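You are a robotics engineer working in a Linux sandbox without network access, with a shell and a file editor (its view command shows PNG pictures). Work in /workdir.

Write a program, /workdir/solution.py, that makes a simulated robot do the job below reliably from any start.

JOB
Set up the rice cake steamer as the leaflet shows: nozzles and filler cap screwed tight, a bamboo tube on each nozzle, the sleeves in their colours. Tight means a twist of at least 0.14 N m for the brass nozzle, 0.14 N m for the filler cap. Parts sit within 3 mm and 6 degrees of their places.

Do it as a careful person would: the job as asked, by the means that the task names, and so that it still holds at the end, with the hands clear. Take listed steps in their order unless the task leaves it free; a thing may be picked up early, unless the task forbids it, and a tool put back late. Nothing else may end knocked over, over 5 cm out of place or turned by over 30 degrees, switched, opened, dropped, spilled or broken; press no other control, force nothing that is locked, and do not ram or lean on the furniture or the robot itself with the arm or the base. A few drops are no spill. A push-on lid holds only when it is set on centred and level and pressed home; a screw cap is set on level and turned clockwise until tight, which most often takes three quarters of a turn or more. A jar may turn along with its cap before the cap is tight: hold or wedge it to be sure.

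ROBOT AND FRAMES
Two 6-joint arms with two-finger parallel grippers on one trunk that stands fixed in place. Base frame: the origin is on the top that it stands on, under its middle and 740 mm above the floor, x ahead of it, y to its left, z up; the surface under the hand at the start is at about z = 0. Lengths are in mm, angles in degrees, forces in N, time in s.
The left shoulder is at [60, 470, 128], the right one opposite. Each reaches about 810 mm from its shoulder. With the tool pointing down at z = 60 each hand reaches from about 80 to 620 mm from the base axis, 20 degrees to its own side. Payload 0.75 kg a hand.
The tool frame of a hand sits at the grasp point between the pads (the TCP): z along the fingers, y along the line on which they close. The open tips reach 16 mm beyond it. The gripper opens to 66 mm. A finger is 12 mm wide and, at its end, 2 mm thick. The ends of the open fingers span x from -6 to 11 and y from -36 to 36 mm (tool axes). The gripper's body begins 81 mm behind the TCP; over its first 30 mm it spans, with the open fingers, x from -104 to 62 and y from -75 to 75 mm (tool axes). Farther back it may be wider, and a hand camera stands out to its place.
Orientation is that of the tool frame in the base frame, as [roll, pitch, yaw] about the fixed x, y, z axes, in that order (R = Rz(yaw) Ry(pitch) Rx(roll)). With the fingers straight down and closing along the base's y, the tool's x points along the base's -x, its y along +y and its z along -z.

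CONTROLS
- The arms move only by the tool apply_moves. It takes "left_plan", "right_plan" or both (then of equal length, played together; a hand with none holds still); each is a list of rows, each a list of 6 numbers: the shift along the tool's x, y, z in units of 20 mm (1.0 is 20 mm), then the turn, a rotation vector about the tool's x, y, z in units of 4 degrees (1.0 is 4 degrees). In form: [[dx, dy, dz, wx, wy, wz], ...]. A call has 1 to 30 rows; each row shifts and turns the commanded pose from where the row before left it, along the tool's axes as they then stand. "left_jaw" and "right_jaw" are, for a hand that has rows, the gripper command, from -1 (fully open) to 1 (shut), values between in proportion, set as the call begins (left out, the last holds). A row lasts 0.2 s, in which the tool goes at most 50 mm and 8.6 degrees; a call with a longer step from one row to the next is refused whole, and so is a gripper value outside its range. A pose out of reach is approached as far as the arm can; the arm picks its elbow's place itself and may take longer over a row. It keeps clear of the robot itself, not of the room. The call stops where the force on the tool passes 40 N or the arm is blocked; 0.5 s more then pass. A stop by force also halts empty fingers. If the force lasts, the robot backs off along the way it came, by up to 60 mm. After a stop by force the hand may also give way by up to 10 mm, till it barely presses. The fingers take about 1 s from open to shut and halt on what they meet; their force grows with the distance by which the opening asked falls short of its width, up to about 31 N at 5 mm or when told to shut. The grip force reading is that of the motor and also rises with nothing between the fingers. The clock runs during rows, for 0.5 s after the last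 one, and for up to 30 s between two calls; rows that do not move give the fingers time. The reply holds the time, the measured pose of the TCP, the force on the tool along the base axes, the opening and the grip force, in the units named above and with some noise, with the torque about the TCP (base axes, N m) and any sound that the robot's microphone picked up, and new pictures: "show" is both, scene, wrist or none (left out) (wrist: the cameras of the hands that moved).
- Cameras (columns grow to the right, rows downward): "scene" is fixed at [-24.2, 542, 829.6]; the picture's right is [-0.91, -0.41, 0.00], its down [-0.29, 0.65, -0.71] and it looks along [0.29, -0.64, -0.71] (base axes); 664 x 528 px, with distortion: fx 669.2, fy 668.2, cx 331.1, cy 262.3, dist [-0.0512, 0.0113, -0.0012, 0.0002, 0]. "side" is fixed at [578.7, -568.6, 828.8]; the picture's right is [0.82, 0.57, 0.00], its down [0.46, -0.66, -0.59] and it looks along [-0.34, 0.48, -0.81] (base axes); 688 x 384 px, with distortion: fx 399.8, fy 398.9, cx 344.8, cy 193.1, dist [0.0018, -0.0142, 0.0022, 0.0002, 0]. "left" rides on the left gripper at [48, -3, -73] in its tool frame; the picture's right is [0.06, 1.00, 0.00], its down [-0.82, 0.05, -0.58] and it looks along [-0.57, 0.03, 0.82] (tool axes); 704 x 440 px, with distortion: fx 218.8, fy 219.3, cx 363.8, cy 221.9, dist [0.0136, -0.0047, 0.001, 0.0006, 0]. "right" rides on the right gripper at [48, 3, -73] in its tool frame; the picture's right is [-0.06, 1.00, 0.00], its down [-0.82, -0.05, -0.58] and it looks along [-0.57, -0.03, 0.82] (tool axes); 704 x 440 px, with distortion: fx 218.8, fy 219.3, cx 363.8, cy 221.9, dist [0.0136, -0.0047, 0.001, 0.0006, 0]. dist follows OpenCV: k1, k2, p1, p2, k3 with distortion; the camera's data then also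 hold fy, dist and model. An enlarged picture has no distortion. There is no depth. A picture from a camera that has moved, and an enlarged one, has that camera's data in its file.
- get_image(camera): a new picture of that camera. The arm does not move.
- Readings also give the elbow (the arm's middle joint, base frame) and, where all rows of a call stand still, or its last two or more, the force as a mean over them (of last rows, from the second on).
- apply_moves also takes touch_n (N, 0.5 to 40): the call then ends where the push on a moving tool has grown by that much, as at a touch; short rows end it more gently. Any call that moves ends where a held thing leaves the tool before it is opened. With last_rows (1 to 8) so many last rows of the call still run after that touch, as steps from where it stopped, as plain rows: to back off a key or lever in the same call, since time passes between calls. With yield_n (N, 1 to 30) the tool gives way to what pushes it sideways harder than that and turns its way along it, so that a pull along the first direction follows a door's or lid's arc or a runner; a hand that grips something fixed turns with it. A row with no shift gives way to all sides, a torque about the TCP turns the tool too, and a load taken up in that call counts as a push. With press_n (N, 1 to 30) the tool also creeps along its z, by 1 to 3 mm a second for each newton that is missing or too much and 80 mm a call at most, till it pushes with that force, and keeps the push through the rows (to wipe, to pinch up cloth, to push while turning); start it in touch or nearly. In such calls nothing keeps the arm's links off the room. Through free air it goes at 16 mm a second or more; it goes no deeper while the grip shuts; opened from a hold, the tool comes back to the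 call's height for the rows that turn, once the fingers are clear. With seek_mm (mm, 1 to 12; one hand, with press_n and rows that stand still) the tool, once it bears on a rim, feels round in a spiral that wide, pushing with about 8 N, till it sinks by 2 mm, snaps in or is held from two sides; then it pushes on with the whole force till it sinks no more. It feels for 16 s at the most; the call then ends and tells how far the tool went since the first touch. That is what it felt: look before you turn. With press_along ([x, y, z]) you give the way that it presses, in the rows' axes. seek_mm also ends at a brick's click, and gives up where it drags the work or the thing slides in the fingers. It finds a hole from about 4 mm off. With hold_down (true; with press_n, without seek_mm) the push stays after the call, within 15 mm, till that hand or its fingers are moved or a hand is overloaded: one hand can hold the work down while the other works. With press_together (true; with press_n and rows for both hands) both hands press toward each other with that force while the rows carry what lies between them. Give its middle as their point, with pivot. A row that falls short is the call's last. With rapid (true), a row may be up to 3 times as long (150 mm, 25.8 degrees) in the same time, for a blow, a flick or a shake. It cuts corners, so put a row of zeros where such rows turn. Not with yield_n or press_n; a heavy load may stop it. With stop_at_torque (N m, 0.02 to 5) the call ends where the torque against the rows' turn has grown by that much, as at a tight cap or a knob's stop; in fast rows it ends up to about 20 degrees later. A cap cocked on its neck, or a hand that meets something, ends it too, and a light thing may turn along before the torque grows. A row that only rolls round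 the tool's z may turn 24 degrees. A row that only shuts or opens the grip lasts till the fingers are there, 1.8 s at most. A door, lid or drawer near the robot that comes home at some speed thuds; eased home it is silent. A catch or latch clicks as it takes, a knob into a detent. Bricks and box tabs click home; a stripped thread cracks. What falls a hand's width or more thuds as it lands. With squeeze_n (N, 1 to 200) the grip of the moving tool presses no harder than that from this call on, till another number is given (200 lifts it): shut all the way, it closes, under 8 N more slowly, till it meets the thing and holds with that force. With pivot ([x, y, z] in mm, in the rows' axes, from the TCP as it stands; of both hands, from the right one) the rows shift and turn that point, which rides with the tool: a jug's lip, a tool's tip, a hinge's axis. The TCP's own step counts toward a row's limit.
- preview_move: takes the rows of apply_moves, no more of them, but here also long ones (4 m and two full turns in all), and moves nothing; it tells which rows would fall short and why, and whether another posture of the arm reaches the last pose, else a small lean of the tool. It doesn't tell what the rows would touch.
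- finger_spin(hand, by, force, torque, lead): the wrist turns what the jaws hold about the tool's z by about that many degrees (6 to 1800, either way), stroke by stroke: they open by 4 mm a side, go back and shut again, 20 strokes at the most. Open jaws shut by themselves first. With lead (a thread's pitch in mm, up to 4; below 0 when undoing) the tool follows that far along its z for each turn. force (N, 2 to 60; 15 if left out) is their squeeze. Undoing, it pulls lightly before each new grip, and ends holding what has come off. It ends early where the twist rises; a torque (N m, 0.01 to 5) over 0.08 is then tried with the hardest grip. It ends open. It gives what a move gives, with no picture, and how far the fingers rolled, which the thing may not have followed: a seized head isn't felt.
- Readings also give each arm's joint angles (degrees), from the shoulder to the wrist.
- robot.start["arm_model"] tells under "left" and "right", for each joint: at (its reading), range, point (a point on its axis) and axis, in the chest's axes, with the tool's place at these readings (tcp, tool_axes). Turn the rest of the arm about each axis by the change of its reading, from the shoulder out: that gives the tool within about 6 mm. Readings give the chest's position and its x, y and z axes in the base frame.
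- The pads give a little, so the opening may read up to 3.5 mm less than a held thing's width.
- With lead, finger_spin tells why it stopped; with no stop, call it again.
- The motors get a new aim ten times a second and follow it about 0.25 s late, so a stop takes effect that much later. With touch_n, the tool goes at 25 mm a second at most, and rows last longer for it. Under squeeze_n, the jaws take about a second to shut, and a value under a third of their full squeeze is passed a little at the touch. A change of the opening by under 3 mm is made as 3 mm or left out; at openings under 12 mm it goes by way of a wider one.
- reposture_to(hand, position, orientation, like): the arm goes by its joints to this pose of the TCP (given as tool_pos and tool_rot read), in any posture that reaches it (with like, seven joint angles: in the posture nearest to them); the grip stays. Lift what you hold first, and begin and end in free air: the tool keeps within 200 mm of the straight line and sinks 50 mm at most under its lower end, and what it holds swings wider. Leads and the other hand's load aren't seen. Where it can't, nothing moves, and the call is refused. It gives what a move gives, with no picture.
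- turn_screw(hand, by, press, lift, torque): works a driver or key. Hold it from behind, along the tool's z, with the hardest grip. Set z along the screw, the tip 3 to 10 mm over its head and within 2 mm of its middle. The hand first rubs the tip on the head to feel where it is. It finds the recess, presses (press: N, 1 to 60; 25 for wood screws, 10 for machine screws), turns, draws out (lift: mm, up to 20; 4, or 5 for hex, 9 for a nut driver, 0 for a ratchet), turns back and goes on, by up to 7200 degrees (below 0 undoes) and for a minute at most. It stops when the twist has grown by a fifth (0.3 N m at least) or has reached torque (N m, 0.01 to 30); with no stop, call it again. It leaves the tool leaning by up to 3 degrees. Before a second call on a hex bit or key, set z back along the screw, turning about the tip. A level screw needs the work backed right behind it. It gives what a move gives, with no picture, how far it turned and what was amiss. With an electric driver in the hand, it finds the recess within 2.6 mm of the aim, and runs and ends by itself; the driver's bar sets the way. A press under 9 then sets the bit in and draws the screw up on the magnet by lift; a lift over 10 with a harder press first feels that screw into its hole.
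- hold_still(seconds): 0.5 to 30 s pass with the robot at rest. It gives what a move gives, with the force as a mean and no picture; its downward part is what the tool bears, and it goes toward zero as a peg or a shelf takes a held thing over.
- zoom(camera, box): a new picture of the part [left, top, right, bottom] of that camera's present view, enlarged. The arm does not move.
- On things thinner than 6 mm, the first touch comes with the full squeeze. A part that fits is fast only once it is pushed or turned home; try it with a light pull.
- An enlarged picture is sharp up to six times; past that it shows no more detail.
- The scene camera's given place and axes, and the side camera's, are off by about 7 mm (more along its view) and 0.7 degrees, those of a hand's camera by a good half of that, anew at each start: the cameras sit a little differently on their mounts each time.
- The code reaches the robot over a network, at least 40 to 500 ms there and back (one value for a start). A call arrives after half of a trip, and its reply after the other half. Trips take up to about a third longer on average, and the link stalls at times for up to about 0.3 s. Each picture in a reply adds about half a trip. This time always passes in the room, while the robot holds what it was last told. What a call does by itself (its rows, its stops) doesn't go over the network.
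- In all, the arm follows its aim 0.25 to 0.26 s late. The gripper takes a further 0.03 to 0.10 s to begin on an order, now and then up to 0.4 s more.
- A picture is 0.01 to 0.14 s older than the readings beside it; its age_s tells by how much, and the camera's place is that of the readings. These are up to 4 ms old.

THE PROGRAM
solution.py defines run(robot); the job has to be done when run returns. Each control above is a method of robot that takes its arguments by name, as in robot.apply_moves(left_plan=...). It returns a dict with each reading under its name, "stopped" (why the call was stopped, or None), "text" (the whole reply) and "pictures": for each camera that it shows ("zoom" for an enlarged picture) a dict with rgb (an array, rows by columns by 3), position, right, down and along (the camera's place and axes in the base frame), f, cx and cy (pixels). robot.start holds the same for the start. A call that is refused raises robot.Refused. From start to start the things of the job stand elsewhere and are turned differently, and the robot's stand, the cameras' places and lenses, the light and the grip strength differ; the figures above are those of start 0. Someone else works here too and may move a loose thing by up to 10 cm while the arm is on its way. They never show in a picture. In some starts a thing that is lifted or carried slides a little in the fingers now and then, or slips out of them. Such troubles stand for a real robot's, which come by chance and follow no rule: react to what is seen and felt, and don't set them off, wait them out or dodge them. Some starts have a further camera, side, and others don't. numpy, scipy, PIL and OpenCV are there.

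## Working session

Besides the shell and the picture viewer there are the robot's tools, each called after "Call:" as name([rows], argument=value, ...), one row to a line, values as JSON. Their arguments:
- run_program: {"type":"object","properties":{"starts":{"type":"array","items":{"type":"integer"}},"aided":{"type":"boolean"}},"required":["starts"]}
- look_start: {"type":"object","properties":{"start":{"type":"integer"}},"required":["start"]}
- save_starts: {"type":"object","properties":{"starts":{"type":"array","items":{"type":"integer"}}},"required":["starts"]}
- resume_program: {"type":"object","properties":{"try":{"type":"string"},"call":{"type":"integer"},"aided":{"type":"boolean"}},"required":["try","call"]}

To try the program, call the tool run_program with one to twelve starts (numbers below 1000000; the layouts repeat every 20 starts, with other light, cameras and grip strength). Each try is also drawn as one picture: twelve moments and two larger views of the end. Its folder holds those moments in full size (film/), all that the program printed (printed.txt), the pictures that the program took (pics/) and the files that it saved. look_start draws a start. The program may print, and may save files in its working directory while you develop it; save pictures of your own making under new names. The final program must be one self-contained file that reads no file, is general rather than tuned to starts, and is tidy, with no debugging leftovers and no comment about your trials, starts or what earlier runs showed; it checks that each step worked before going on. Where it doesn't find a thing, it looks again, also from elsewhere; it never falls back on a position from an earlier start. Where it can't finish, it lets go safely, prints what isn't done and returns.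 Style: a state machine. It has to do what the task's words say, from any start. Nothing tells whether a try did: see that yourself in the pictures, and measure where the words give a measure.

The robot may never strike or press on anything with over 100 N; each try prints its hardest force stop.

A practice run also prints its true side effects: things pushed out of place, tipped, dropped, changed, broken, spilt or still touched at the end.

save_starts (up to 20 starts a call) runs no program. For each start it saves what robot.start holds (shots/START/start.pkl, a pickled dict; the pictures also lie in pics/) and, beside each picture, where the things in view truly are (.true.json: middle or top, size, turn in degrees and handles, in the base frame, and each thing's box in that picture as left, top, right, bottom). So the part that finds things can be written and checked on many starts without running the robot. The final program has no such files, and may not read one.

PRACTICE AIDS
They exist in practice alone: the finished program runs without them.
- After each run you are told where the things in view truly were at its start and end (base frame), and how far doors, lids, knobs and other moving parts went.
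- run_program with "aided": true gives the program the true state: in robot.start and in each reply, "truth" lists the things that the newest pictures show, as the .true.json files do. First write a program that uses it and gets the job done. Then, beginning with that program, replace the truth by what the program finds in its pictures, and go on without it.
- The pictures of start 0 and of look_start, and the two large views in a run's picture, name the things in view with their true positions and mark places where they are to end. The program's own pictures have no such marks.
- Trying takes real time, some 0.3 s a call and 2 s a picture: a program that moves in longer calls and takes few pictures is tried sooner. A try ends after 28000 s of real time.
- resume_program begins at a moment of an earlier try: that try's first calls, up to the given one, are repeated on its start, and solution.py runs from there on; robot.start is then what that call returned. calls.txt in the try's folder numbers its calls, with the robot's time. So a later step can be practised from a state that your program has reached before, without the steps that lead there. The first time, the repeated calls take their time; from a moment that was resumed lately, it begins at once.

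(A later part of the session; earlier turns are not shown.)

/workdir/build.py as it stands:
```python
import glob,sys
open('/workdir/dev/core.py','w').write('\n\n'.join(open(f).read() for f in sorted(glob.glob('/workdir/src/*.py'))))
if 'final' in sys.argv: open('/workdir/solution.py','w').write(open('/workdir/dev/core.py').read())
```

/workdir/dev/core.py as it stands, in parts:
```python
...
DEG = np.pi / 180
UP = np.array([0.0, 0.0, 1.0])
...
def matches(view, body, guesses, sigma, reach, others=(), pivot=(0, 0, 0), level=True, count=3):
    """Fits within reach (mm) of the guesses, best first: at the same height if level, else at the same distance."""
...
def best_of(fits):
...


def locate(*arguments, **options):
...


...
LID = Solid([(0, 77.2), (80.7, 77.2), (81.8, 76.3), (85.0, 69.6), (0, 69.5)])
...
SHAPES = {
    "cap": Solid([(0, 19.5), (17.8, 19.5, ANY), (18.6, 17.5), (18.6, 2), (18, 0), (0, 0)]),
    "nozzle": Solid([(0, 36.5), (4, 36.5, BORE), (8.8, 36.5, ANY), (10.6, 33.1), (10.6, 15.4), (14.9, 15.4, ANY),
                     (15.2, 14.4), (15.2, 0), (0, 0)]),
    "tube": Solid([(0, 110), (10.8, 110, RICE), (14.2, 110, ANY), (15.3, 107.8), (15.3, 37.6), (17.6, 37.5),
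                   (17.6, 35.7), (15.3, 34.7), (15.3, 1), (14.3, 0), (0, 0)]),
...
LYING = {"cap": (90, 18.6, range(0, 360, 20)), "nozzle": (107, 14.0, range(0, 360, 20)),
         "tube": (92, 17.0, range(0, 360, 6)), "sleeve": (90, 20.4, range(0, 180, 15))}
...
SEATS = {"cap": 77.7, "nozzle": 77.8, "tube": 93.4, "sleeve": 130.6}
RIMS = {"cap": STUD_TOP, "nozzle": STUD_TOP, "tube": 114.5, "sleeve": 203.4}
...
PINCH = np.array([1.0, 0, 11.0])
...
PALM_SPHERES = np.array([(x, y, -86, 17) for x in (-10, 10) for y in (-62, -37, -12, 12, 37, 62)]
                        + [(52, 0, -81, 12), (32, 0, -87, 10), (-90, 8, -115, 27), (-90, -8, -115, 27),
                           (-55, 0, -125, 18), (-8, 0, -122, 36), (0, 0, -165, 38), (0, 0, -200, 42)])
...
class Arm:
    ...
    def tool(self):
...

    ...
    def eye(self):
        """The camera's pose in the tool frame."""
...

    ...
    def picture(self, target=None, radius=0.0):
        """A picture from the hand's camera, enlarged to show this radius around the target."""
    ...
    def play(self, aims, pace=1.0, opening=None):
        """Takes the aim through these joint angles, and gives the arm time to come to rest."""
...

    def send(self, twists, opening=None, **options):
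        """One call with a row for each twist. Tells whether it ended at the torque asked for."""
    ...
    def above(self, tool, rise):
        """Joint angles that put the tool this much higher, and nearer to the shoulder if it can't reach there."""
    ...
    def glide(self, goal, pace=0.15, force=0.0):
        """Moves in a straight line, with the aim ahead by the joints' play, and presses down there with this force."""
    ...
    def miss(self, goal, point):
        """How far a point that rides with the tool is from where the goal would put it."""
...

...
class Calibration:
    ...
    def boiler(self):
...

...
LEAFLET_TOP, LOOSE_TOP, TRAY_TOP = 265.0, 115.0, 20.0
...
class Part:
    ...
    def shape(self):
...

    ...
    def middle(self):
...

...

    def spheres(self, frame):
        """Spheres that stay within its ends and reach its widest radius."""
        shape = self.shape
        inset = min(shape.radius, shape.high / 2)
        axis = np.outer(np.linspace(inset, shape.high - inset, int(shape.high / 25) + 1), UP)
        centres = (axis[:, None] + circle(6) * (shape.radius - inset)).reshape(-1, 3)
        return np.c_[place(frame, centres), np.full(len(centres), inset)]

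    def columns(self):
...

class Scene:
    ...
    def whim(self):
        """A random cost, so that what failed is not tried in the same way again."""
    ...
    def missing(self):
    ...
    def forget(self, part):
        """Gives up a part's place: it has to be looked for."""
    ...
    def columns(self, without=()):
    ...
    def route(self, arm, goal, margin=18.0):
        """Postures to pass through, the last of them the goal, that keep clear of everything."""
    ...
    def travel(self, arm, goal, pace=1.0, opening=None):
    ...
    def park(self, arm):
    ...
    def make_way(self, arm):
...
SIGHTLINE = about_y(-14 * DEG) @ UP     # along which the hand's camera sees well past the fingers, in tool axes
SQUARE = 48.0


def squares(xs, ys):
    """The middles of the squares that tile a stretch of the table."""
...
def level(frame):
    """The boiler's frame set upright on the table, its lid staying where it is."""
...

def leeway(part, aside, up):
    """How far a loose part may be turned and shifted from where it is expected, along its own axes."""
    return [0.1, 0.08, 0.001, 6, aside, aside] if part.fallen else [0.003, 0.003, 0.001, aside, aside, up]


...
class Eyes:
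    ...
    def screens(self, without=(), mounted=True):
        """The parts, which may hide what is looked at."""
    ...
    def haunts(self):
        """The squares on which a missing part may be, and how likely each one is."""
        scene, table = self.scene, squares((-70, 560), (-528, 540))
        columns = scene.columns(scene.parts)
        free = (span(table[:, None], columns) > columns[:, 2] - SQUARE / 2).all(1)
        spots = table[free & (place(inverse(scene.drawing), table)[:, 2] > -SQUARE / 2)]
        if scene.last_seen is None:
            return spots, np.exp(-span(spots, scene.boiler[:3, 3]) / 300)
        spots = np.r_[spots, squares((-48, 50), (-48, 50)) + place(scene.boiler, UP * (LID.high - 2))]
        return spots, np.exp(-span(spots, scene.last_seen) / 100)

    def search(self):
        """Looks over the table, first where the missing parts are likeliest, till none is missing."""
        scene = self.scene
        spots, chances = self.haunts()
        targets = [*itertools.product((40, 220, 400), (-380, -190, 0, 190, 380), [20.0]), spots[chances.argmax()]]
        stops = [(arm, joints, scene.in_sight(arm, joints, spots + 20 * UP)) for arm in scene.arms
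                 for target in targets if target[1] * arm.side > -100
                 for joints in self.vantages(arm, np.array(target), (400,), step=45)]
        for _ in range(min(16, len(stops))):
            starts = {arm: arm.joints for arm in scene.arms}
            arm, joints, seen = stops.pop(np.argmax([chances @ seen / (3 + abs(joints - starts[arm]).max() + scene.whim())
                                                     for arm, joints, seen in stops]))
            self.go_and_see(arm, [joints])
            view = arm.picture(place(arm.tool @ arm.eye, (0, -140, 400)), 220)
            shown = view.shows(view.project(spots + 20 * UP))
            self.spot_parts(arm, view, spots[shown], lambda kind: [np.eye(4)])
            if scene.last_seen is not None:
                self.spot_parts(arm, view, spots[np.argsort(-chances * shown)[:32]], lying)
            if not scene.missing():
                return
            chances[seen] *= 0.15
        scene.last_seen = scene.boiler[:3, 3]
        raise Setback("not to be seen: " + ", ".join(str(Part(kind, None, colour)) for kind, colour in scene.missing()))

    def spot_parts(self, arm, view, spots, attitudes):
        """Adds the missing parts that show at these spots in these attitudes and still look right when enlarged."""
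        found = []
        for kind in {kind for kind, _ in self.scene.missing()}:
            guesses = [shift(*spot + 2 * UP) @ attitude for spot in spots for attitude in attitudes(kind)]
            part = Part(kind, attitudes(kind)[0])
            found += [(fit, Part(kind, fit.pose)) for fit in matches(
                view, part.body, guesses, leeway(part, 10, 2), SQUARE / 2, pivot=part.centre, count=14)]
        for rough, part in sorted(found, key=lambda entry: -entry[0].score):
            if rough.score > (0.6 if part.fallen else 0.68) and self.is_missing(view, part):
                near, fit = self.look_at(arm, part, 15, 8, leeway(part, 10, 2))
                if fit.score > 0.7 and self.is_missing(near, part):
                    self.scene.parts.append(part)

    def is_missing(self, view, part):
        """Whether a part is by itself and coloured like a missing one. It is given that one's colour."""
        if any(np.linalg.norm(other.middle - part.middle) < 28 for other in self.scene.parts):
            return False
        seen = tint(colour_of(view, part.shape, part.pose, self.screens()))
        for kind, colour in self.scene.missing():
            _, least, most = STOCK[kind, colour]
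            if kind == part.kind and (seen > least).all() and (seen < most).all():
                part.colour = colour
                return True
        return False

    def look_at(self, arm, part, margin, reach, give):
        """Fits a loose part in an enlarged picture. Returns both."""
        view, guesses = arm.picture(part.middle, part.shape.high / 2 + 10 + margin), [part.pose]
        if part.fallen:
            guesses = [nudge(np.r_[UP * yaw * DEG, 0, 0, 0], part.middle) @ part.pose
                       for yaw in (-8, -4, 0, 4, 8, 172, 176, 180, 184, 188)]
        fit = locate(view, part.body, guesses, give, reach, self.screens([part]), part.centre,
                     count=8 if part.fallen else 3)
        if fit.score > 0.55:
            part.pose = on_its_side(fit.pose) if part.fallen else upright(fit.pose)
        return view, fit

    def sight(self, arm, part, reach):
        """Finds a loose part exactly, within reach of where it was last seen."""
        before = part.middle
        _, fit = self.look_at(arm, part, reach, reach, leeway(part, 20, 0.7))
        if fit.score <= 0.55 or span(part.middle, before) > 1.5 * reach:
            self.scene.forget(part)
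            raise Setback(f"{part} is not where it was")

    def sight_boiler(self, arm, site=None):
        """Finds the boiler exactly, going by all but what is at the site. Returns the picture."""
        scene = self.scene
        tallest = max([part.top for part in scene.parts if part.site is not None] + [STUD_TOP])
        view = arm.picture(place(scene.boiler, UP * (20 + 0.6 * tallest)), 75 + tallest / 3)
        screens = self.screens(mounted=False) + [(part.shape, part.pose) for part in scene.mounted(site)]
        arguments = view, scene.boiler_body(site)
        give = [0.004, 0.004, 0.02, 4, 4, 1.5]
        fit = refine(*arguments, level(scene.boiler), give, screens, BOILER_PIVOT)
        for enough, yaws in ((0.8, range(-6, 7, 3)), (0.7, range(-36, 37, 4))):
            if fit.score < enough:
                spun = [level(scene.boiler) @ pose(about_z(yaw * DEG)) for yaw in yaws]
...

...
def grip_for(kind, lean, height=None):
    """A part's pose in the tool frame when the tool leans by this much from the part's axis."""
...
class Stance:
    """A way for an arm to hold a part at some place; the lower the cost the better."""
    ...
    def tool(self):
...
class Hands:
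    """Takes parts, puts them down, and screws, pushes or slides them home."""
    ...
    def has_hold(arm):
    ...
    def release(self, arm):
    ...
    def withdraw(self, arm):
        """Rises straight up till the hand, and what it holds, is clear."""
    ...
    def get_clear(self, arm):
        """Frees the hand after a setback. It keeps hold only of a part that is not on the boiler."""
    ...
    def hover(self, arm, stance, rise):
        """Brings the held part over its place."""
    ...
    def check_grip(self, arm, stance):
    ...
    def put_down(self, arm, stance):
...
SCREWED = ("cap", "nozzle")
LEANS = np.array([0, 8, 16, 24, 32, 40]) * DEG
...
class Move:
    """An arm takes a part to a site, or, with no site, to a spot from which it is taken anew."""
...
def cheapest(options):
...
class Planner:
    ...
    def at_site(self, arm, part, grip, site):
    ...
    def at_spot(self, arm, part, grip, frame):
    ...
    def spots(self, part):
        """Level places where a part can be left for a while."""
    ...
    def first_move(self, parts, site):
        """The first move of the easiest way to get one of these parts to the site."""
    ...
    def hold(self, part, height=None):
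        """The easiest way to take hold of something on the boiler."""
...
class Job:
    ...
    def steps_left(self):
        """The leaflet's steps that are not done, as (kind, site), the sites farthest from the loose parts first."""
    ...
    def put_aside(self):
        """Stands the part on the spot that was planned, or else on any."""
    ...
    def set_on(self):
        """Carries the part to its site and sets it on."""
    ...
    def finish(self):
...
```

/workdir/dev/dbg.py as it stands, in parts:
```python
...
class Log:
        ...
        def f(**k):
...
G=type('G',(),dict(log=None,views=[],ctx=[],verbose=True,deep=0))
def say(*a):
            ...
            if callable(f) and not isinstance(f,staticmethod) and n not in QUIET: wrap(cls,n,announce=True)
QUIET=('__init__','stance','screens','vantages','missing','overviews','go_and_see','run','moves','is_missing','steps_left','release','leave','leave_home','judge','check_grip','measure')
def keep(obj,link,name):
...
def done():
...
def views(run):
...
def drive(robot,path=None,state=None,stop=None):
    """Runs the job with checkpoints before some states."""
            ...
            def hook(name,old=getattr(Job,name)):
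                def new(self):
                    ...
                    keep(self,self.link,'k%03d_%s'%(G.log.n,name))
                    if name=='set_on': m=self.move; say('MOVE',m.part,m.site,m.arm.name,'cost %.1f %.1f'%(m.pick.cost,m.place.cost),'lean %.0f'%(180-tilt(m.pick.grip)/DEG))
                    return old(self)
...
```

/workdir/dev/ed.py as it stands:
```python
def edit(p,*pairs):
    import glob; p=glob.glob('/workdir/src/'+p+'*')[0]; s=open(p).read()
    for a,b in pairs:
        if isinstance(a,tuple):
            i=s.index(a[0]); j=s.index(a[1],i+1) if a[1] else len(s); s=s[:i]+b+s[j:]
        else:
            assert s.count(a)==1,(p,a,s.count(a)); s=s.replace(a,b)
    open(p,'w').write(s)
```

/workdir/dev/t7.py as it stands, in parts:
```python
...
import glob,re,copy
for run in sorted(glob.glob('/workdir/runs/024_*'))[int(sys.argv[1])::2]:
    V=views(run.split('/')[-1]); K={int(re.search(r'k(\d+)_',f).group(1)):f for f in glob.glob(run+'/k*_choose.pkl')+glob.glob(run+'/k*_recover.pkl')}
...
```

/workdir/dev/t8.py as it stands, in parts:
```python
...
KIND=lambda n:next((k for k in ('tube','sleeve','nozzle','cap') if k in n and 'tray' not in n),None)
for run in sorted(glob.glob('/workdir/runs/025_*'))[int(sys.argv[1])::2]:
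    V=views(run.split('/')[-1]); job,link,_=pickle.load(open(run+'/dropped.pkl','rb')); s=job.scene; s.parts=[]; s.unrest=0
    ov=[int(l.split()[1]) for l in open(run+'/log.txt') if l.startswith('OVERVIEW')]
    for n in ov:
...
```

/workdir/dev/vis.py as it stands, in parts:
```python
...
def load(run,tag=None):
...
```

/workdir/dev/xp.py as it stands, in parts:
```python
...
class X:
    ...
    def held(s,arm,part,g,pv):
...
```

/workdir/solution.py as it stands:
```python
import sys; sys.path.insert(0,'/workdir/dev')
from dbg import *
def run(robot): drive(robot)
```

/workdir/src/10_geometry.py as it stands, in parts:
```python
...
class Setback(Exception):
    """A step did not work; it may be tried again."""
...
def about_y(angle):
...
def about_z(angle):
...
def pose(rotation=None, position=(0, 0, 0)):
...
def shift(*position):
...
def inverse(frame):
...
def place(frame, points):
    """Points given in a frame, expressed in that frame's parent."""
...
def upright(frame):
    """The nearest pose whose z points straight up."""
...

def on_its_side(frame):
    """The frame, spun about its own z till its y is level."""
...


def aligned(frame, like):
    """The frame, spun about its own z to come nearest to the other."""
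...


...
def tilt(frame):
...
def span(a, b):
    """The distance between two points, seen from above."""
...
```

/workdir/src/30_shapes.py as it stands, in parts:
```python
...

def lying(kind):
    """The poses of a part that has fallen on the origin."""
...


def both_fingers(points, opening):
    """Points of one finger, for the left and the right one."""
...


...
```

```bash
cd /workdir/dev; cat > e3.py <<'E'
from ed import edit
edit('30',(("def lying(","def both_fingers("),'''def resting(kind, spots, fallen):
    """The poses of a part that stands, or lies, on one of these spots."""
    slope, height, yaws = LYING[kind]
    frames = [pose(about_z(yaw * DEG) @ about_y(slope * DEG), UP * height) @ shift(0, 0, -SHAPES[kind].high / 2)
              for yaw in yaws] if fallen else [np.eye(4)]
    return [shift(*spot) @ frame for spot in spots for frame in frames]


'''))
edit('60',
(("            self.spot_parts(arm, view, spots[shown]","            if not scene.missing():"),'''            likeliest = [] if scene.last_seen is None else spots[np.argsort(-chances * shown)[:32]]
            self.spot_parts(arm, view, spots[shown], likeliest)
'''),
("scene, table = self.scene, squares((-70, 560), (-528, 540))","scene, table = self.scene, squares((-70, 560), (-528, 540)) + GROUND * UP"),
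("place(scene.boiler, UP * (LID.high - 2))","place(scene.boiler, UP * LID.high)"),
("SQUARE = 48.0\n","SQUARE = 48.0\nGROUND = 2.0                            # between the table and the floors of the trays\n"),
(("    def spot_parts(","    def is_missing("),'''    def spot_parts(self, arm, view, stands, falls):
        """Adds the missing parts that show standing, or fallen, on such spots and still look right when enlarged."""
        found = [(fit, Part(kind, fit.pose)) for kind in sorted({kind for kind, _ in self.scene.missing()})
                 for fit in self.fit_loose(view, kind, stands, falls, SQUARE / 2, 14)]
        for rough, part in sorted(found, key=lambda entry: -entry[0].score):
            if rough.score > 0.68 and self.is_missing(view, part):
                near = arm.picture(part.middle, part.shape.high / 2 + 25)
                on_lid = span(part.middle, self.scene.boiler[:3, 3]) < LID.radius
                spot = [np.r_[part.middle[:2], LID.high if on_lid else GROUND]]
                fit = best_of(self.fit_loose(near, part.kind, spot, spot if len(falls) else [], 10, 6))
                part.rest_at(fit.pose)
                if fit.score > (0.78 if part.fallen else 0.7) and self.is_missing(near, part):
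                    self.scene.parts.append(part)

    def fit_loose(self, view, kind, stands, falls, reach, count):
        part = Part(kind, None)
        return [fit for fallen, spots in enumerate([stands, falls])
                for fit in matches(view, part.body, resting(kind, spots, fallen), leeway(fallen, 10, 2), reach,
                                   self.screens() if len(spots) == 1 else (), part.centre, count=count)]

'''),
(("    def look_at(","    def sight_boiler("),'''    def sight(self, arm, part, reach):
        """Finds a loose part exactly, within reach of where it was last seen."""
        view = arm.picture(part.middle, part.shape.high / 2 + 10 + reach)
        fit = locate(view, part.body, [part.pose], leeway(part.fallen, 20, 0.7), reach, self.screens([part]),
                     part.centre)
        if fit.score < 0.55 or np.linalg.norm(place(fit.pose, part.centre) - part.middle) > 1.5 * reach + part.fallen * 4:
            self.scene.forget(part)
            raise Setback(f"{part} is not where it was")
        part.rest_at(fit.pose)

'''),
("def leeway(part, aside, up):","def leeway(fallen, aside, up):"),("aside, aside] if part.fallen else","aside, aside] if fallen else"))
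edit('50',('''    def spheres(self, frame):''','''    def rest_at(self, frame):
        """Takes this pose, set upright or, if it has fallen, spun about its axis till its y is level."""
        self.pose = frame
        self.pose = frame @ pose(about_z(np.arctan2(-frame[2, 1], -frame[2, 0]))) if self.fallen else upright(frame)

    def spheres(self, frame):'''))
edit('10',(("def on_its_side(","def aligned("),""))
E
python3 e3.py; cd ..; python3 build.py; cd dev; cat > t9.py <<'E'
from dbg import *
import glob,re,copy
KIND=lambda n:next((k for k in ('tube','sleeve','nozzle','cap') if k in n and 'tray' not in n),None)
for run in sorted(glob.glob('/workdir/runs/025_*'))[int(sys.argv[1])::2]:
    V=views(run.split('/')[-1]); job,link,_=pickle.load(open(run+'/dropped.pkl','rb')); s=job.scene; s.parts=[]; s.unrest=0
    for l in open(run+'/log.txt'):
        if not l.startswith('ZOOM'): continue
        n=int(l.split()[1]); v=V[n]; k=KIND(l); c=np.array(eval(l[l.index('['):l.index(']')+1])); tl=l.split()[-1]
        if c[2]<0: continue
        spot=[np.r_[c[:2],LID.high if span(c,s.boiler[:3,3])<LID.radius else 2]]
        line='%s %d %s %s %s'%(run[-3:],n,k,tl,c); 
        for kk in [k]+[x for x in ('tube','sleeve','nozzle','cap') if x!=k]:
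            fs=job.eyes.fit_loose(v,kk,spot,spot,12,6); up=best_of([f for f in fs if tilt(f.pose)<.3]); fa=best_of([f for f in fs if tilt(f.pose)>.3])
            b=best_of(fs); p=Part(kk,b.pose); ok=job.eyes.is_missing(v,p)
            if kk==k:
                flip=best_of([f for f in fs if f.pose[:3,2]@fa.pose[:3,2]<0])
                line+=' up %.2f fallen %.2f flip %.2f tilt %.0f d%s col %s'%(up.score,fa.score,flip.score,tilt(b.pose)/DEG,(p.middle-c).round(),ok)
            elif ok and b.score>.65: line+=' | %s %.2f t%.0f'%(kk,b.score,tilt(b.pose)/DEG)
        print(line,flush=True)
        v.maps={}; v.image=None; v.masked=np.packbits(v.masked,axis=1)
E
(timeout 560 python3 t9.py 0 > /tmp/a.txt 2>&1 & timeout 560 python3 t9.py 1 > /tmp/b.txt 2>&1; wait); cat /tmp/a.txt /tmp/b.txt | sort -k3,3 -k4,4n | cut -c1-170
```

```text
402 204 cap 0 [178. 192.  10.] up 0.80 fallen 0.48 flip 0.41 tilt 0 d[0. 0. 0.] col True
406 202 cap 0 [394. 212.  14.] up 0.87 fallen 0.50 flip 0.00 tilt 0 d[ 2.  0. -1.] col True
413 201 cap 90 [413. 122.  19.] up 0.33 fallen 0.81 flip 0.67 tilt 89 d[7. 0. 1.] col True
413 216 cap 90 [413. 122.  19.] up 0.42 fallen 0.53 flip 0.42 tilt 92 d[ 1. 15.  2.] col False
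409 218 cap 180 [247.   7.  88.] up 0.68 fallen 0.70 flip 0.68 tilt 90 d[10. -0.  3.] col True
409 223 cap 180 [247.   7.  88.] up 0.73 fallen 0.65 flip 0.73 tilt 0 d[10. -2.  1.] col True
409 236 cap 180 [247.   7.  88.] up 0.75 fallen 0.62 flip 0.75 tilt 0 d[ 7. -5.  2.] col True
409 241 cap 180 [247.   7.  88.] up 0.70 fallen 0.72 flip 0.63 tilt 88 d[ 6. -7.  3.] col True
415 207 cap 180 [380. 216.  14.] up 0.61 fallen 0.60 flip 0.00 tilt 0 d[ 9. -2. -1.] col True
400 218 nozzle 0 [334. 178.  22.] up 0.90 fallen 0.54 flip 0.90 tilt 0 d[ 1. -1. -1.] col True
402 215 nozzle 0 [318.  55. 103.] up 0.83 fallen 0.54 flip 0.83 tilt 0 d[ 1. -3. -3.] col True
402 230 nozzle 0 [318.  55. 103.] up 0.72 fallen 0.42 flip 0.72 tilt 0 d[ 2.  1. -3.] col True
406 205 nozzle 0 [233.   6.  96.] up 0.90 fallen 0.58 flip 0.90 tilt 0 d[ 3. -2. -1.] col True
406 210 nozzle 0 [233.   6.  96.] up 0.87 fallen 0.47 flip 0.87 tilt 0 d[ 3. -0. -1.] col True
406 221 nozzle 0 [233.   6.  96.] up 0.89 fallen 0.51 flip 0.89 tilt 0 d[ 3.  1. -1.] col True
406 226 nozzle 0 [233.   6.  96.] up 0.90 fallen 0.56 flip 0.90 tilt 0 d[ 2.  1. -2.] col True
413 193 nozzle 0 [406. 342.  22.] up 0.91 fallen 0.46 flip 0.91 tilt 0 d[ 7.  1. -2.] col True
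413 200 nozzle 0 [366.  91.  96.] up 0.87 fallen 0.48 flip 0.87 tilt 0 d[ 8. -0. -1.] col True
413 215 nozzle 0 [366.  91.  96.] up 0.87 fallen 0.59 flip 0.87 tilt 0 d[ 8.  2. -1.] col True
415 210 nozzle 0 [272.   4.  96.] up 0.84 fallen 0.56 flip 0.84 tilt 0 d[ 7. -2. -1.] col True
415 214 nozzle 0 [272.   4.  96.] up 0.87 fallen 0.52 flip 0.87 tilt 0 d[ 7. -2. -1.] col True
415 226 nozzle 0 [272.   4.  96.] up 0.85 fallen 0.54 flip 0.85 tilt 0 d[ 9.  0. -0.] col True
415 230 nozzle 0 [272.   4.  96.] up 0.85 fallen 0.60 flip 0.85 tilt 0 d[ 8.  0. -0.] col True
402 203 nozzle 107 [133. 219.  15.] up 0.49 fallen 0.77 flip 0.49 tilt 107 d[ 0. -1. -5.] col True
409 217 nozzle 107 [201. -35.  93.] up 0.43 fallen 0.60 flip 0.43 tilt 106 d[11. -4. -0.] col True
409 222 nozzle 107 [201. -35.  93.] up 0.43 fallen 0.79 flip 0.43 tilt 106 d[ 9. -5. -3.] col True
409 235 nozzle 107 [201. -35.  93.] up 0.38 fallen 0.58 flip 0.47 tilt 105 d[ 8. -5. -0.] col True
409 240 nozzle 107 [201. -35.  93.] up 0.38 fallen 0.49 flip 0.47 tilt 110 d[10. -3. -1.] col True
413 194 nozzle 107 [282. 275.  19.] up 0.35 fallen 0.70 flip 0.40 tilt 107 d[ 6.  1. -5.] col True
415 206 nozzle 107 [362. 181.  19.] up 0.42 fallen 0.54 flip 0.48 tilt 108 d[10. -3. -3.] col True
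400 231 sleeve 0 [ 309. -332.   24.] up 0.91 fallen 0.37 flip 0.91 tilt 0 d[-1.  1.  0.] col True
406 217 sleeve 0 [ 347. -352.   24.] up 0.96 fallen 0.60 flip 0.96 tilt 0 d[ 0. -1.  0.] col True
413 207 sleeve 0 [ 295. -219.   24.] up 0.89 fallen 0.49 flip 0.00 tilt 0 d[6. 1. 0.] col True
415 213 sleeve 0 [309. -89.  98.] up 0.90 fallen 0.63 flip 0.52 tilt 0 d[ 8. -1. -0.] col True
415 222 sleeve 0 [ 423. -257.   24.] up 0.74 fallen 0.46 flip 0.74 tilt 0 d[10.  0. -0.] col True
415 229 sleeve 0 [309. -89.  98.] up 0.96 fallen 0.63 flip 0.96 tilt 0 d[8. 0. 1.] col True
402 210 sleeve 90 [203. -64.  21.] up 0.53 fallen 0.67 flip 0.00 tilt 88 d[-2.  0.  1.] col True
402 225 sleeve 90 [203. -64.  21.] up 0.38 fallen 0.85 flip 0.37 tilt 90 d[-3.  0.  1.] col True
406 208 sleeve 90 [ 367. -101.   20.] up 0.30 fallen 0.51 flip 0.00 tilt 90 d[2. 0. 2.] col True
406 209 sleeve 90 [ 244. -171.   21.] up 0.32 fallen 0.39 flip 0.32 tilt 90 d[-2. -7.  2.] col False
406 224 sleeve 90 [ 367. -101.   20.] up 0.48 fallen 0.78 flip 0.48 tilt 92 d[ 2. -2.  1.] col True
406 225 sleeve 90 [ 244. -171.   21.] up 0.45 fallen 0.83 flip 0.56 tilt 91 d[ 1.  0. -1.] col True
409 227 sleeve 90 [ 234. -211.   25.] up 0.44 fallen 0.90 flip 0.44 tilt 90 d[ 6. -4. -2.] col True
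409 231 sleeve 90 [ 321. -249.   25.] up 0.41 fallen 0.84 flip 0.45 tilt 90 d[ 4. -5.  1.] col True
413 199 sleeve 90 [404. -43.  21.] up 0.22 fallen 0.30 flip 0.22 tilt 91 d[ 3. -4.  1.] col False
413 214 sleeve 90 [404. -43.  21.] up 0.50 fallen 0.81 flip 0.50 tilt 92 d[ 5. -0.  3.] col True
415 220 sleeve 90 [ 334. -356.   24.] up 0.40 fallen 0.83 flip 0.42 tilt 90 d[ 9. -0.  2.] col True
400 226 tube 0 [  62. -344.   55.] up 0.72 fallen 0.38 flip 0.72 tilt 0 d[-2.  1.  2.] col True
400 230 tube 0 [ 443. -392.   59.] up 0.78 fallen 0.31 flip 0.78 tilt 0 d[-2. -1.  1.] col True
402 209 tube 0 [260. -14. 133.] up 0.94 fallen 0.47 flip 0.94 tilt 0 d[-1.  1.  1.] col True
402 213 tube 0 [260. -14. 133.] up 0.92 fallen 0.46 flip 0.92 tilt 0 d[-0.  1.  1.] col True
402 224 tube 0 [260. -14. 133.] up 0.91 fallen 0.39 flip 0.91 tilt 0 d[-2. -1.  1.] col True
402 228 tube 0 [260. -14. 133.] up 0.92 fallen 0.39 flip 0.92 tilt 0 d[-2. -1.  1.] col True
402 214 tube 33 [312. -52.  54.] up 0.26 fallen 0.42 flip 0.35 tilt 93 d[  8.  10. -35.] col True
402 229 tube 33 [312. -52.  54.] up 0.38 fallen 0.40 flip 0.38 tilt 92 d[ 12.  -5. -34.] col True
413 208 tube 85 [ 385. -249.   24.] up 0.21 fallen 0.84 flip 0.72 tilt 87 d[ 7.  1. -2.] col True
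415 223 tube 85 [ 389. -243.   24.] up 0.28 fallen 0.70 flip 0.65 tilt 86 d[11.  0. -2.] col True
400 227 tube 92 [ 200. -180.   17.] up 0.24 fallen 0.60 flip 0.57 tilt 90 d[-1. -1. -1.] col True
402 219 tube 92 [ 215. -180.   21.] up 0.23 fallen 0.81 flip 0.74 tilt 92 d[-3. -3.  6.] col True
406 199 tube 92 [251. 213.  21.] up 0.21 fallen 0.88 flip 0.71 tilt 89 d[ 2. -1.  1.] col True
406 214 tube 92 [ 212. -227.   21.] up 0.35 fallen 0.84 flip 0.79 tilt 94 d[ 1. -0.  3.] col True
409 221 tube 92 [ 150. -124.   17.] up 0.25 fallen 0.56 flip 0.52 tilt 92 d[ 8. -1.  2.] col True
409 228 tube 92 [ 244. -258.   21.] up 0.36 fallen 0.88 flip 0.56 tilt 92 d[ 4. -5.  2.] col True
409 234 tube 92 [ 150. -124.   17.] up 0.33 fallen 0.85 flip 0.64 tilt 93 d[ 6. -3.  1.] col True
409 239 tube 92 [ 150. -124.   17.] up 0.35 fallen 0.82 flip 0.69 tilt 92 d[ 6. -3.  1.] col True
413 209 tube 92 [ 328. -175.   21.] up 0.26 fallen 0.84 flip 0.77 tilt 91 d[ 6. -1.  4.] col True
415 221 tube 92 [ 304. -300.   21.] up 0.30 fallen 0.76 flip 0.69 tilt 91 d[ 9. -1. -0.] col True
406 218 tube 95 [ 387. -239.   24.] up 0.28 fallen 0.66 flip 0.53 tilt 93 d[ 1. -3.  2.] col True
```

```bash
cd /workdir/dev; cat > e4.py <<'E'
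from ed import edit
edit('60',("if rough.score > 0.68 and self.is_missing(view, part):","if rough.score > (0.6 if part.fallen else 0.68) and self.is_missing(view, part):"),
("if fit.score > (0.78 if part.fallen else 0.7) and","if fit.score > 0.7 and"))
edit('70',
("TUBE_TOP_HOLD = 98.0\n",'FALLEN_HOLDS = {"tube": 56.0, "sleeve": 20.0}\nTUBE_TOP_HOLD = 98.0\n'),
('''            tool = spun @ inverse(grip)
            postures =''','''            tool = spun @ inverse(grip)
            if abs(tool[2, 1]) > 0.2 or (place(tool, PALM_SPHERES[:, :3])[:, 2] < PALM_SPHERES[:, 3] + TRAY_TOP).any():
                continue
            postures ='''),
('''                stances.append(Stance(max(map(strain, postures)) + 12 / gap + pushing * 2 * askew, spun, grip))
''','''                cost = max(map(strain, postures)) + 12 / gap + pushing * 2 * askew + self.scene.whim()
                stances.append(Stance(cost, spun, grip))
'''),
(("    def get_clear(","    def check_grip("),'''    def carry(self, arm, stance, rise):
        """Brings the held part over its place."""
        self.scene.make_way(arm)
        self.scene.travel(arm, arm.above(stance.tool, rise + 50), pace=0.7)

'''),
('''        part, frame = arm.held, stance.frame
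        arm.glide(shift(0, 0, 22)''','''        part, frame = arm.held, stance.frame
        self.check_grip(arm, stance)
        arm.glide(shift(0, 0, 22)'''),
('''    def enter(self''','''    def lay_down(self, arm):
        """Lowers a part that can't be made out in the fingers till it touches, and lets go."""
        part = arm.held
        with suppress(Setback):
            for _ in range(60):
                goal = shift(0, 0, -6) @ arm.tool
                arm.glide(goal, 0.1)
                if arm.miss(goal, PINCH)[2] > 3:
                    break
        self.release(arm)
        self.scene.forget(part)
        self.withdraw(arm)

    def enter(self'''))
edit('80',
("SCREWING_REACH =","FALLEN_LEANS = np.array([-72, -64, -56, -48, -40, -32, 48, 56, 64, 72, 80]) * DEG\nSCREWING_REACH ="),
("MOST_SETBACKS = 8           # for one step","MOST_SETBACKS = 12          # for one step"),
("    site: int = None\n","    site: int = None\n    setbacks: int = 0\n"),
(("    def moves(","    def spots("),'''    def effort(self, lean, *stances):
        return sum(stance.cost for stance in stances) + 0.5 * (lean / (25 * DEG)) ** 2 + self.scene.whim()

    def moves(self, part, origin, site=None, spot=None):
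        """The ways to take the part from the origin to the site, or else to the spot."""
        leans, height = (FALLEN_LEANS, FALLEN_HOLDS.get(part.kind)) if is_fallen(origin) else (LEANS, None)
        if spot is None and part.kind in SCREWED:
            leans = leans[leans == 0]
        for arm, lean in itertools.product(self.scene.arms, leans):
            grip = grip_for(part.kind, lean, height)
            pick = self.at_spot(arm, part, grip, origin)
            end = pick and (self.at_site(arm, part, grip, site) if spot is None else self.at_spot(arm, part, grip, spot))
            if end:
                yield Move(self.effort(lean, pick, end), arm, part, pick, end, site)

'''),
("Move(pick.cost + 0.5 * (lean / (25 * DEG)) ** 2, arm,","Move(self.effort(lean, pick), arm,"),
("if all(np.linalg.norm((other.middle - spot[:3, 3])[:2]) > 45 for other in scene.parts if other.grip is None)]",
 "if all(span(other.middle, spot[:3, 3]) > 45 for other in scene.parts if other.grip is None)]"),
('''                self.setbacks += 1
''','''                self.setbacks += 1
                self.scene.unrest = min(0.4 * self.setbacks, 2.0)
                if self.move:
                    self.move.setbacks += 1
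'''),
("self.move.site is None or self.setbacks == 5 else","self.move.site is None or self.move.setbacks > 3 else"),
('''        if move.part.kind != "tube" and move.part.pose[2, 3] < TRAY_TOP:''','''        if move.part.kind != "tube" and not move.part.fallen and move.part.pose[2, 3] < TRAY_TOP:'''),
(("    def put_aside(","    def set_on("),'''    def put_aside(self):
        """Stands the part on the spot that was planned, or else on any."""
        move, planner = self.move, self.planner
        arm, part = move.arm, move.part
        planned = move.site is None and move.setbacks < 3 and planner.at_spot(arm, part, part.grip, move.place.frame)
        stance = planned or cheapest(planner.at_spot(arm, part, part.grip, spot) for spot in planner.spots(part))
        if stance:
            self.hands.carry(arm, stance, 0)
        if stance and move.setbacks < 6:
            self.hands.put_down(arm, stance)
        else:
            self.hands.lay_down(arm)
        return self.choose

'''),
('''        self.hands.hover(arm, stance, RIMS[part.kind] - SEATS[part.kind])
''','''        self.hands.carry(arm, stance, RIMS[part.kind] - SEATS[part.kind])
        self.hands.check_grip(arm, stance)
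'''),
("        self.setbacks = 0\n        return self.choose","        self.setbacks, self.scene.unrest = 0, 0.0\n        return self.choose"),
(("    def recover(","    def finish("),'''    def get_clear(self, arm):
        """Frees a hand after a setback. It keeps hold only of a part that is not on the boiler."""
        part = arm.held
        if part and part.site is not None:
            self.hands.release(arm)
        elif part and not self.hands.has_hold(arm):
            self.hands.release(arm)
            self.scene.note_fall(part, self.move.site)
        self.hands.withdraw(arm)

    def recover(self):
        for arm in self.scene.arms:
            self.get_clear(arm)
        return self.choose if self.colours else self.get_bearings

    def give_up(self):
        """Puts down what is held, and says what is not done."""
        for arm in self.scene.arms:
            with suppress(Setback):
                self.get_clear(arm)
                if arm.held:
                    self.put_aside()
            with suppress(Setback):
                if arm.held:
                    self.hands.lay_down(arm)
                self.scene.park(arm)
        print("Not done:", ", ".join(f"the {kind} at place {site + 1}" for kind, site in self.steps_left()))

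'''))
edit('50',("        return tilt(self.pose) > 15 * DEG","        return is_fallen(self.pose)"),
("        self.pose = frame\n        self.pose = frame @ pose(about_z(np.arctan2(-frame[2, 1], -frame[2, 0]))) if self.fallen else upright(frame)",
 "        spin = np.arctan2(-frame[2, 1], -frame[2, 0])\n        self.pose = frame @ pose(about_z(spin)) if is_fallen(frame) else upright(frame)"),
("    def seat(self",'''    def note_fall(self, part, site):
        """A part that fell over its site is looked for there first."""
        if site is not None and span(part.middle, self.seat(site, part.kind)[:3, 3]) < 20:
            part.site, part.seat, part.pose = site, SEATS[part.kind], self.seat(site, part.kind)
            part.fast, part.unseen = False, 1
        else:
            self.forget(part)

    def seat(self'''))
edit('10',("def span(",'''def is_fallen(frame):
    return tilt(frame) > 15 * DEG


def span('''))
E
python3 e4.py; cd ..; python3 build.py; cd dev; cat > t10.py <<'E'
from dbg import *
import glob,re,copy
rng=np.random.default_rng(int(sys.argv[1]))
for run in sorted(glob.glob('/workdir/runs/024_*'))[int(sys.argv[1])::2]:
    K=sorted(glob.glob(run+'/k*_set_on.pkl'))
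    for k in K[::2]:
        job,link,_=pickle.load(open(k,'rb')); s=job.scene; s.unrest=0; m=job.move; p=m.part; m.arm.held=None; p.grip=None
        class L: 
            readings=None
        a=p.pose[:3,3]; b=s.seat(m.site,p.kind)[:3,3]
        while 1:
            c=a+(b-a)*rng.random()+rng.normal(size=3)*60; c[2]=0
            f=resting(p.kind,[c],True); p.pose=f[rng.integers(len(f))]
            col=s.columns([p]); sp=p.spheres(p.pose)
            if (span(sp[:,None],col)-col[:,2]-sp[:,3:]).min()>1 and place(inverse(s.drawing),c)[2]>20: break
        t=time.time()
        try: mv=job.planner.first_move([p],m.site); r='%s lean %.0f %s cost %.1f'%(mv.arm.name,np.degrees(np.arctan2(inverse(mv.pick.grip)[0,2],-inverse(mv.pick.grip)[2,2])),'site' if mv.site is not None else 'spot z%.0f'%mv.place.frame[2,3],mv.cost)
        except Setback as e: r='FAIL picks %d'%sum(bool(job.planner.at_spot(a,p,grip_for(p.kind,l*DEG,FALLEN_HOLDS.get(p.kind)),p.pose)) for a in s.arms for l in range(-128,129,8))
        print(run[-3:],p.kind,c[:2].round(),'yaw %.0f'%np.degrees(np.arctan2(p.pose[1,2],p.pose[0,2])),'gap %.0f'%(span(sp[:,None],col)-col[:,2]-sp[:,3:]).min(),r,'t%.0f'%(time.time()-t),flush=True)
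E
(timeout 560 python3 t10.py 0 > /tmp/a.txt 2>&1 & timeout 560 python3 t10.py 1 > /tmp/b.txt 2>&1; wait); cat /tmp/a.txt /tmp/b.txt | sort -k2,2 | cut -c1-170
```

```text
300 cap [396.  13.] yaw 120 gap 3 FAIL picks 0 t1
301 cap [373. 103.] yaw 80 gap 36 left lean -64 spot z77 cost 18.8 t0
302 cap [413. 375.] yaw 40 gap 121 FAIL picks 13 t1
303 cap [177.  98.] yaw -120 gap 19 FAIL picks 0 t0
305 cap [ 234. -201.] yaw 20 gap 21 right lean 72 spot z77 cost 21.0 t0
306 cap [296.  75.] yaw -100 gap 40 left lean 72 spot z77 cost 18.9 t0
308 cap [364. 187.] yaw 0 gap 19 FAIL picks 0 t1
309 cap [392. 237.] yaw -120 gap 82 left lean -40 spot z77 cost 10.3 t1
310 cap [293. 168.] yaw 0 gap 9 FAIL picks 0 t0
311 cap [407. 143.] yaw -80 gap 32 left lean -64 spot z77 cost 15.9 t0
312 cap [446. 194.] yaw -40 gap 66 FAIL picks 9 t0
300 nozzle [ 237. -110.] yaw -40 gap 7 FAIL picks 4 t1
301 nozzle [ 194. -166.] yaw 160 gap 55 right lean -56 spot z77 cost 12.6 t1
302 nozzle [195. 254.] yaw -160 gap 83 left lean -56 spot z77 cost 12.8 t0
303 nozzle [166. 310.] yaw 100 gap 72 FAIL picks 10 t1
305 nozzle [257.  38.] yaw -60 gap 10 FAIL picks 3 t0
306 nozzle [276.  69.] yaw -40 gap 25 FAIL picks 4 t1
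308 nozzle [404. 150.] yaw 0 gap 5 FAIL picks 0 t2
309 nozzle [212. 139.] yaw -80 gap 51 FAIL picks 9 t2
310 nozzle [237. 212.] yaw -20 gap 28 left lean -64 spot z77 cost 23.1 t1
311 nozzle [491.  15.] yaw 100 gap 32 FAIL picks 0 t0
312 nozzle [392. 188.] yaw 140 gap 28 FAIL picks 0 t0
301 sleeve [ 386. -180.] yaw 0 gap 39 right lean -64 site cost 9.1 t3
302 sleeve [ 248. -192.] yaw 0 gap 110 right lean 48 site cost 3.7 t1
302 sleeve [ 249. -210.] yaw 15 gap 96 right lean 64 site cost 6.0 t3
305 sleeve [ 164. -201.] yaw 150 gap 100 right lean 48 site cost 3.8 t1
305 sleeve [ 273. -184.] yaw 45 gap 5 FAIL picks 6 t4
306 sleeve [ 286. -292.] yaw 165 gap 7 FAIL picks 0 t5
308 sleeve [ 249. -167.] yaw 90 gap 144 left lean -56 site cost 5.1 t5
309 sleeve [ 144. -112.] yaw 45 gap 7 FAIL picks 7 t4
310 sleeve [ 315. -189.] yaw 45 gap 78 right lean 64 site cost 6.4 t3
311 sleeve [ 164. -102.] yaw 165 gap 83 right lean -56 site cost 5.6 t4
300 tube [ 405. -267.] yaw -90 gap 7 FAIL picks 4 t7
301 tube [ 243. -254.] yaw -54 gap 23 right lean -72 site cost 9.7 t3
301 tube [444. -36.] yaw -138 gap 5 FAIL picks 0 t5
302 tube [ 229. -205.] yaw -90 gap 44 right lean -40 site cost 7.7 t5
302 tube [376.  31.] yaw 78 gap 9 FAIL picks 0 t5
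303 tube [ 153. -179.] yaw -84 gap 49 right lean -40 site cost 8.2 t5
303 tube [ 352. -132.] yaw 162 gap 37 right lean -72 site cost 9.6 t5
305 tube [ 283. -309.] yaw -120 gap 29 right lean 56 site cost 7.8 t6
305 tube [ 361. -331.] yaw 12 gap 44 right lean 64 site cost 7.7 t4
306 tube [ 303. -194.] yaw -162 gap 8 FAIL picks 1 t7
306 tube [ 346. -186.] yaw 24 gap 9 right lean -56 site cost 8.6 t7
308 tube [ 459. -283.] yaw 6 gap 92 right lean -72 site cost 10.0 t3
308 tube [334. -73.] yaw 138 gap 17 FAIL picks 11 t5
309 tube [  82. -117.] yaw -72 gap 25 right lean -64 site cost 9.1 t4
309 tube [ 186. -228.] yaw 12 gap 4 right lean 64 site cost 7.5 t7
310 tube [ 202. -206.] yaw -72 gap 20 FAIL picks 3 t3
310 tube [ 228. -282.] yaw 24 gap 31 right lean 64 site cost 8.7 t4
310 tube [ 383. -283.] yaw 6 gap 49 right lean -72 site cost 10.5 t3
311 tube [ 196. -141.] yaw -84 gap 63 right lean -40 site cost 7.3 t4
311 tube [ 405. -131.] yaw 96 gap 3 FAIL picks 7 t4
```

```bash
cd /workdir/dev; cat > e5.py <<'E'
from ed import edit
edit('80',
("FALLEN_LEANS = np.array([-72, -64, -56, -48, -40, -32, 48, 56, 64, 72, 80]) * DEG","FALLEN_LEANS = np.r_[-128:-31:8, 48:129:8] * DEG"),
(("    def moves(","    def hold("),'''    def moves(self, part, origin, site=None, spot=None):
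        """The ways to take the part from the origin to the site, or else to the spot."""
        leans, height = (FALLEN_LEANS, FALLEN_HOLDS.get(part.kind)) if is_fallen(origin) else (LEANS, None)
        if spot is None or not is_fallen(spot):
            leans = leans[abs(leans) < (1 if spot is None and part.kind in SCREWED else 81) * DEG]
        for arm, lean in itertools.product(self.scene.arms, leans):
            grip = grip_for(part.kind, lean, height)
            pick = self.at_spot(arm, part, grip, origin)
            end = pick and (self.at_site(arm, part, grip, site) if spot is None else self.at_spot(arm, part, grip, spot))
            if end:
                yield Move(self.effort(lean, pick, end), arm, part, pick, end, site)

    def spots(self, part):
        """Level places where a part can be stood for a while."""
        others = [other for other in self.scene.parts if other.grip is None]
        return [spot for spot in [self.scene.boiler @ shift(0, 0, LID.high), *self.scene.vacated]
                if all(span(other.middle, spot[:3, 3]) > 45 for other in others)]

    def by_way_of(self, spots, part, origin, onward):
        """The first moves of the ways that lead over these spots; onward gives the best move from a spot."""
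        for spot in spots:
            first = cheapest(self.moves(part, origin, spot=spot))
            second = first and onward(spot)
            if second:
                first.cost += second.cost + 1
                yield first

    def best_move(self, part, origin, site):
        """The first move of the easiest way to the site, straight or over one spot, or None."""
        def straight(frame):
            return cheapest(self.moves(part, frame, site))

        move = straight(origin)
        return move if move and move.cost < 5 else cheapest([move, *self.by_way_of(self.spots(part), part, origin, straight)])

    def turn_round(self, part, site):
        """A move that lays a fallen part elsewhere, so that it can be stood up, or None."""
        columns, table = self.scene.columns([part]), squares((80, 430), (-336, 340)) + GROUND * UP
        roomy = table[(span(table[:, None], columns) > columns[:, 2] + 70).all(1)]
        spots = self.scene.random.permutation(resting(part.kind, roomy[np.argsort(span(roomy, part.middle))[:12]], True))
        return next(self.by_way_of(spots[:80], part, part.pose, lambda spot: self.best_move(part, spot, site)), None)

    def first_move(self, parts, site):
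        """How best to begin getting one of these parts to the site."""
        move = cheapest(move for part in parts for move in self.moves(part, part.pose, site))
        if not move or move.cost >= 5:
            move = cheapest(self.best_move(part, part.pose, site) for part in parts)
        move = move or cheapest(self.turn_round(part, site) for part in parts if part.fallen)
        if not move:
            raise Setback(f"{parts[0]} can't be brought to its place")
        return move

'''),
("        if stance and move.setbacks < 6:","        if stance and not is_fallen(stance.frame) and move.setbacks < 6:"))
edit('70',("Lowers a part that can't be made out in the fingers till it touches, and lets go.","Lowers the part, however it hangs, till it touches and lets go. It has to be looked for then."))
E
python3 e5.py; cd ..; python3 build.py; cd dev; sed -i "s/'spot z%.0f'%mv.place.frame\[2,3\]/'spot z%.0f tilt %.0f'%(mv.place.frame[2,3],tilt(mv.place.frame)\/DEG)/" t10.py
(timeout 560 python3 t10.py 0 > /tmp/a.txt 2>&1 & timeout 560 python3 t10.py 1 > /tmp/b.txt 2>&1; wait); cat /tmp/a.txt /tmp/b.txt | sort -k2,2 | grep -v " site" | cut -c1-170
```

```text
300 cap [396.  13.] yaw 120 gap 3 FAIL picks 0 t6
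301 cap [373. 103.] yaw 80 gap 36 left lean -64 spot z77 tilt 0 cost 18.8 t0
302 cap [413. 375.] yaw 40 gap 121 left lean -80 spot z21 tilt 90 cost 17.0 t1
303 cap [177.  98.] yaw -120 gap 19 FAIL picks 0 t10
305 cap [ 234. -201.] yaw 20 gap 21 right lean 72 spot z77 tilt 0 cost 21.0 t0
306 cap [296.  75.] yaw -100 gap 40 left lean 72 spot z77 tilt 0 cost 18.9 t0
308 cap [364. 187.] yaw 0 gap 19 FAIL picks 0 t7
309 cap [392. 237.] yaw -120 gap 82 left lean -40 spot z77 tilt 0 cost 10.3 t0
310 cap [293. 168.] yaw 0 gap 9 FAIL picks 0 t6
311 cap [407. 143.] yaw -80 gap 32 left lean -64 spot z77 tilt 0 cost 15.9 t0
312 cap [446. 194.] yaw -40 gap 66 left lean 80 spot z21 tilt 90 cost 21.4 t0
300 nozzle [ 237. -110.] yaw -40 gap 7 left lean 128 spot z21 tilt 107 cost 33.3 t1
301 nozzle [ 194. -166.] yaw 160 gap 55 right lean -56 spot z77 tilt 0 cost 12.6 t0
302 nozzle [195. 254.] yaw -160 gap 83 left lean -56 spot z77 tilt 0 cost 12.8 t0
303 nozzle [166. 310.] yaw 100 gap 72 left lean -96 spot z21 tilt 107 cost 24.3 t1
305 nozzle [257.  38.] yaw -60 gap 10 left lean 128 spot z21 tilt 107 cost 29.2 t1
306 nozzle [276.  69.] yaw -40 gap 25 left lean -120 spot z21 tilt 107 cost 33.2 t1
308 nozzle [404. 150.] yaw 0 gap 5 FAIL picks 0 t8
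309 nozzle [212. 139.] yaw -80 gap 51 left lean 104 spot z21 tilt 107 cost 25.2 t1
310 nozzle [237. 212.] yaw -20 gap 28 left lean -64 spot z77 tilt 0 cost 23.1 t0
311 nozzle [491.  15.] yaw 100 gap 32 FAIL picks 0 t8
312 nozzle [392. 188.] yaw 140 gap 28 FAIL picks 0 t5
305 sleeve [ 273. -184.] yaw 45 gap 5 right lean -96 spot z22 tilt 90 cost 17.6 t3
306 sleeve [ 286. -292.] yaw 165 gap 7 FAIL picks 0 t9
309 sleeve [ 144. -112.] yaw 45 gap 7 right lean -104 spot z22 tilt 90 cost 19.6 t1
300 tube [ 405. -267.] yaw -90 gap 7 right lean -96 spot z21 tilt 92 cost 19.6 t7
301 tube [444. -36.] yaw -138 gap 5 FAIL picks 0 t7
302 tube [376.  31.] yaw 78 gap 9 FAIL picks 0 t13
306 tube [ 303. -194.] yaw -162 gap 8 right lean -120 spot z21 tilt 92 cost 30.5 t2
308 tube [334. -73.] yaw 138 gap 17 right lean 96 spot z21 tilt 92 cost 20.6 t5
310 tube [ 202. -206.] yaw -72 gap 20 right lean 120 spot z21 tilt 92 cost 33.5 t2
```

```bash
cd /workdir/dev; python3 - <<'E'
s=open('dbg.py').read()
s=s.replace("QUIET=('__init__',","QUIET=('__init__','fit_loose','haunts','get_clear',")
s=s.replace("'lean %.0f'%(180-tilt(m.pick.grip)/DEG))","'lean %.0f'%(180-tilt(m.pick.grip)/DEG))")
s+='''
def inject(robot):
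    """Practice only: opens the fingers on the way, to exercise the recovery."""
    rng=np.random.default_rng(int(abs(robot.start['left_tool_pos'][0]*1000+robot.start['right_tool_pos'][1]*77)))
    plan={rng.choice(['cap','nozzle','nozzle']):None,'tube':None,'sleeve':None}
    plan={k:(0 if k=='cap' else int(rng.integers(3))) for k in plan}
    old=Hands.carry
    def carry(self,arm,stance,rise):
        k=arm.held.kind
        if rise and k in plan and sum(p.kind==k and p.site is not None for p in self.scene.parts)==plan[k]:
            del plan[k]; self.scene.make_way(arm)
            path=[arm.joints]+self.scene.route(arm,arm.above(stance.tool,rise+50)); u=min(1,rng.uniform(.25,1.15))*(len(path)-1); i=min(int(u),len(path)-2)
            arm.play(path[1:i+1]+[path[i]+(path[i+1]-path[i])*(u-i)],.7)
            at=arm.tool@arm.held.grip
            arm.send([np.zeros(6)]*10,HOLDS[k][1]+3); r=G.log.get_image(camera='scene')
            say('INJECT',arm.held,at[:3,3].round(),[(t['centre'],t.get('tilt')) for t in r.get('truth') or [] if (arm.held.colour or k) in t['name'] and 'tray' not in t['name']])
            raise Setback('injected drop of %s'%arm.held)
        return old(self,arm,stance,rise)
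    Hands.carry=carry
'''
open('dbg.py','w').write(s)
E
cat > ../solution.py <<'E'
import sys; sys.path.insert(0,'/workdir/dev')
from dbg import *
def run(robot):
    inject(robot); drive(robot)
E
cd ..; python3 -c "
import sys; sys.path.insert(0,'dev')
import solution"
```

```text
(no output)
```

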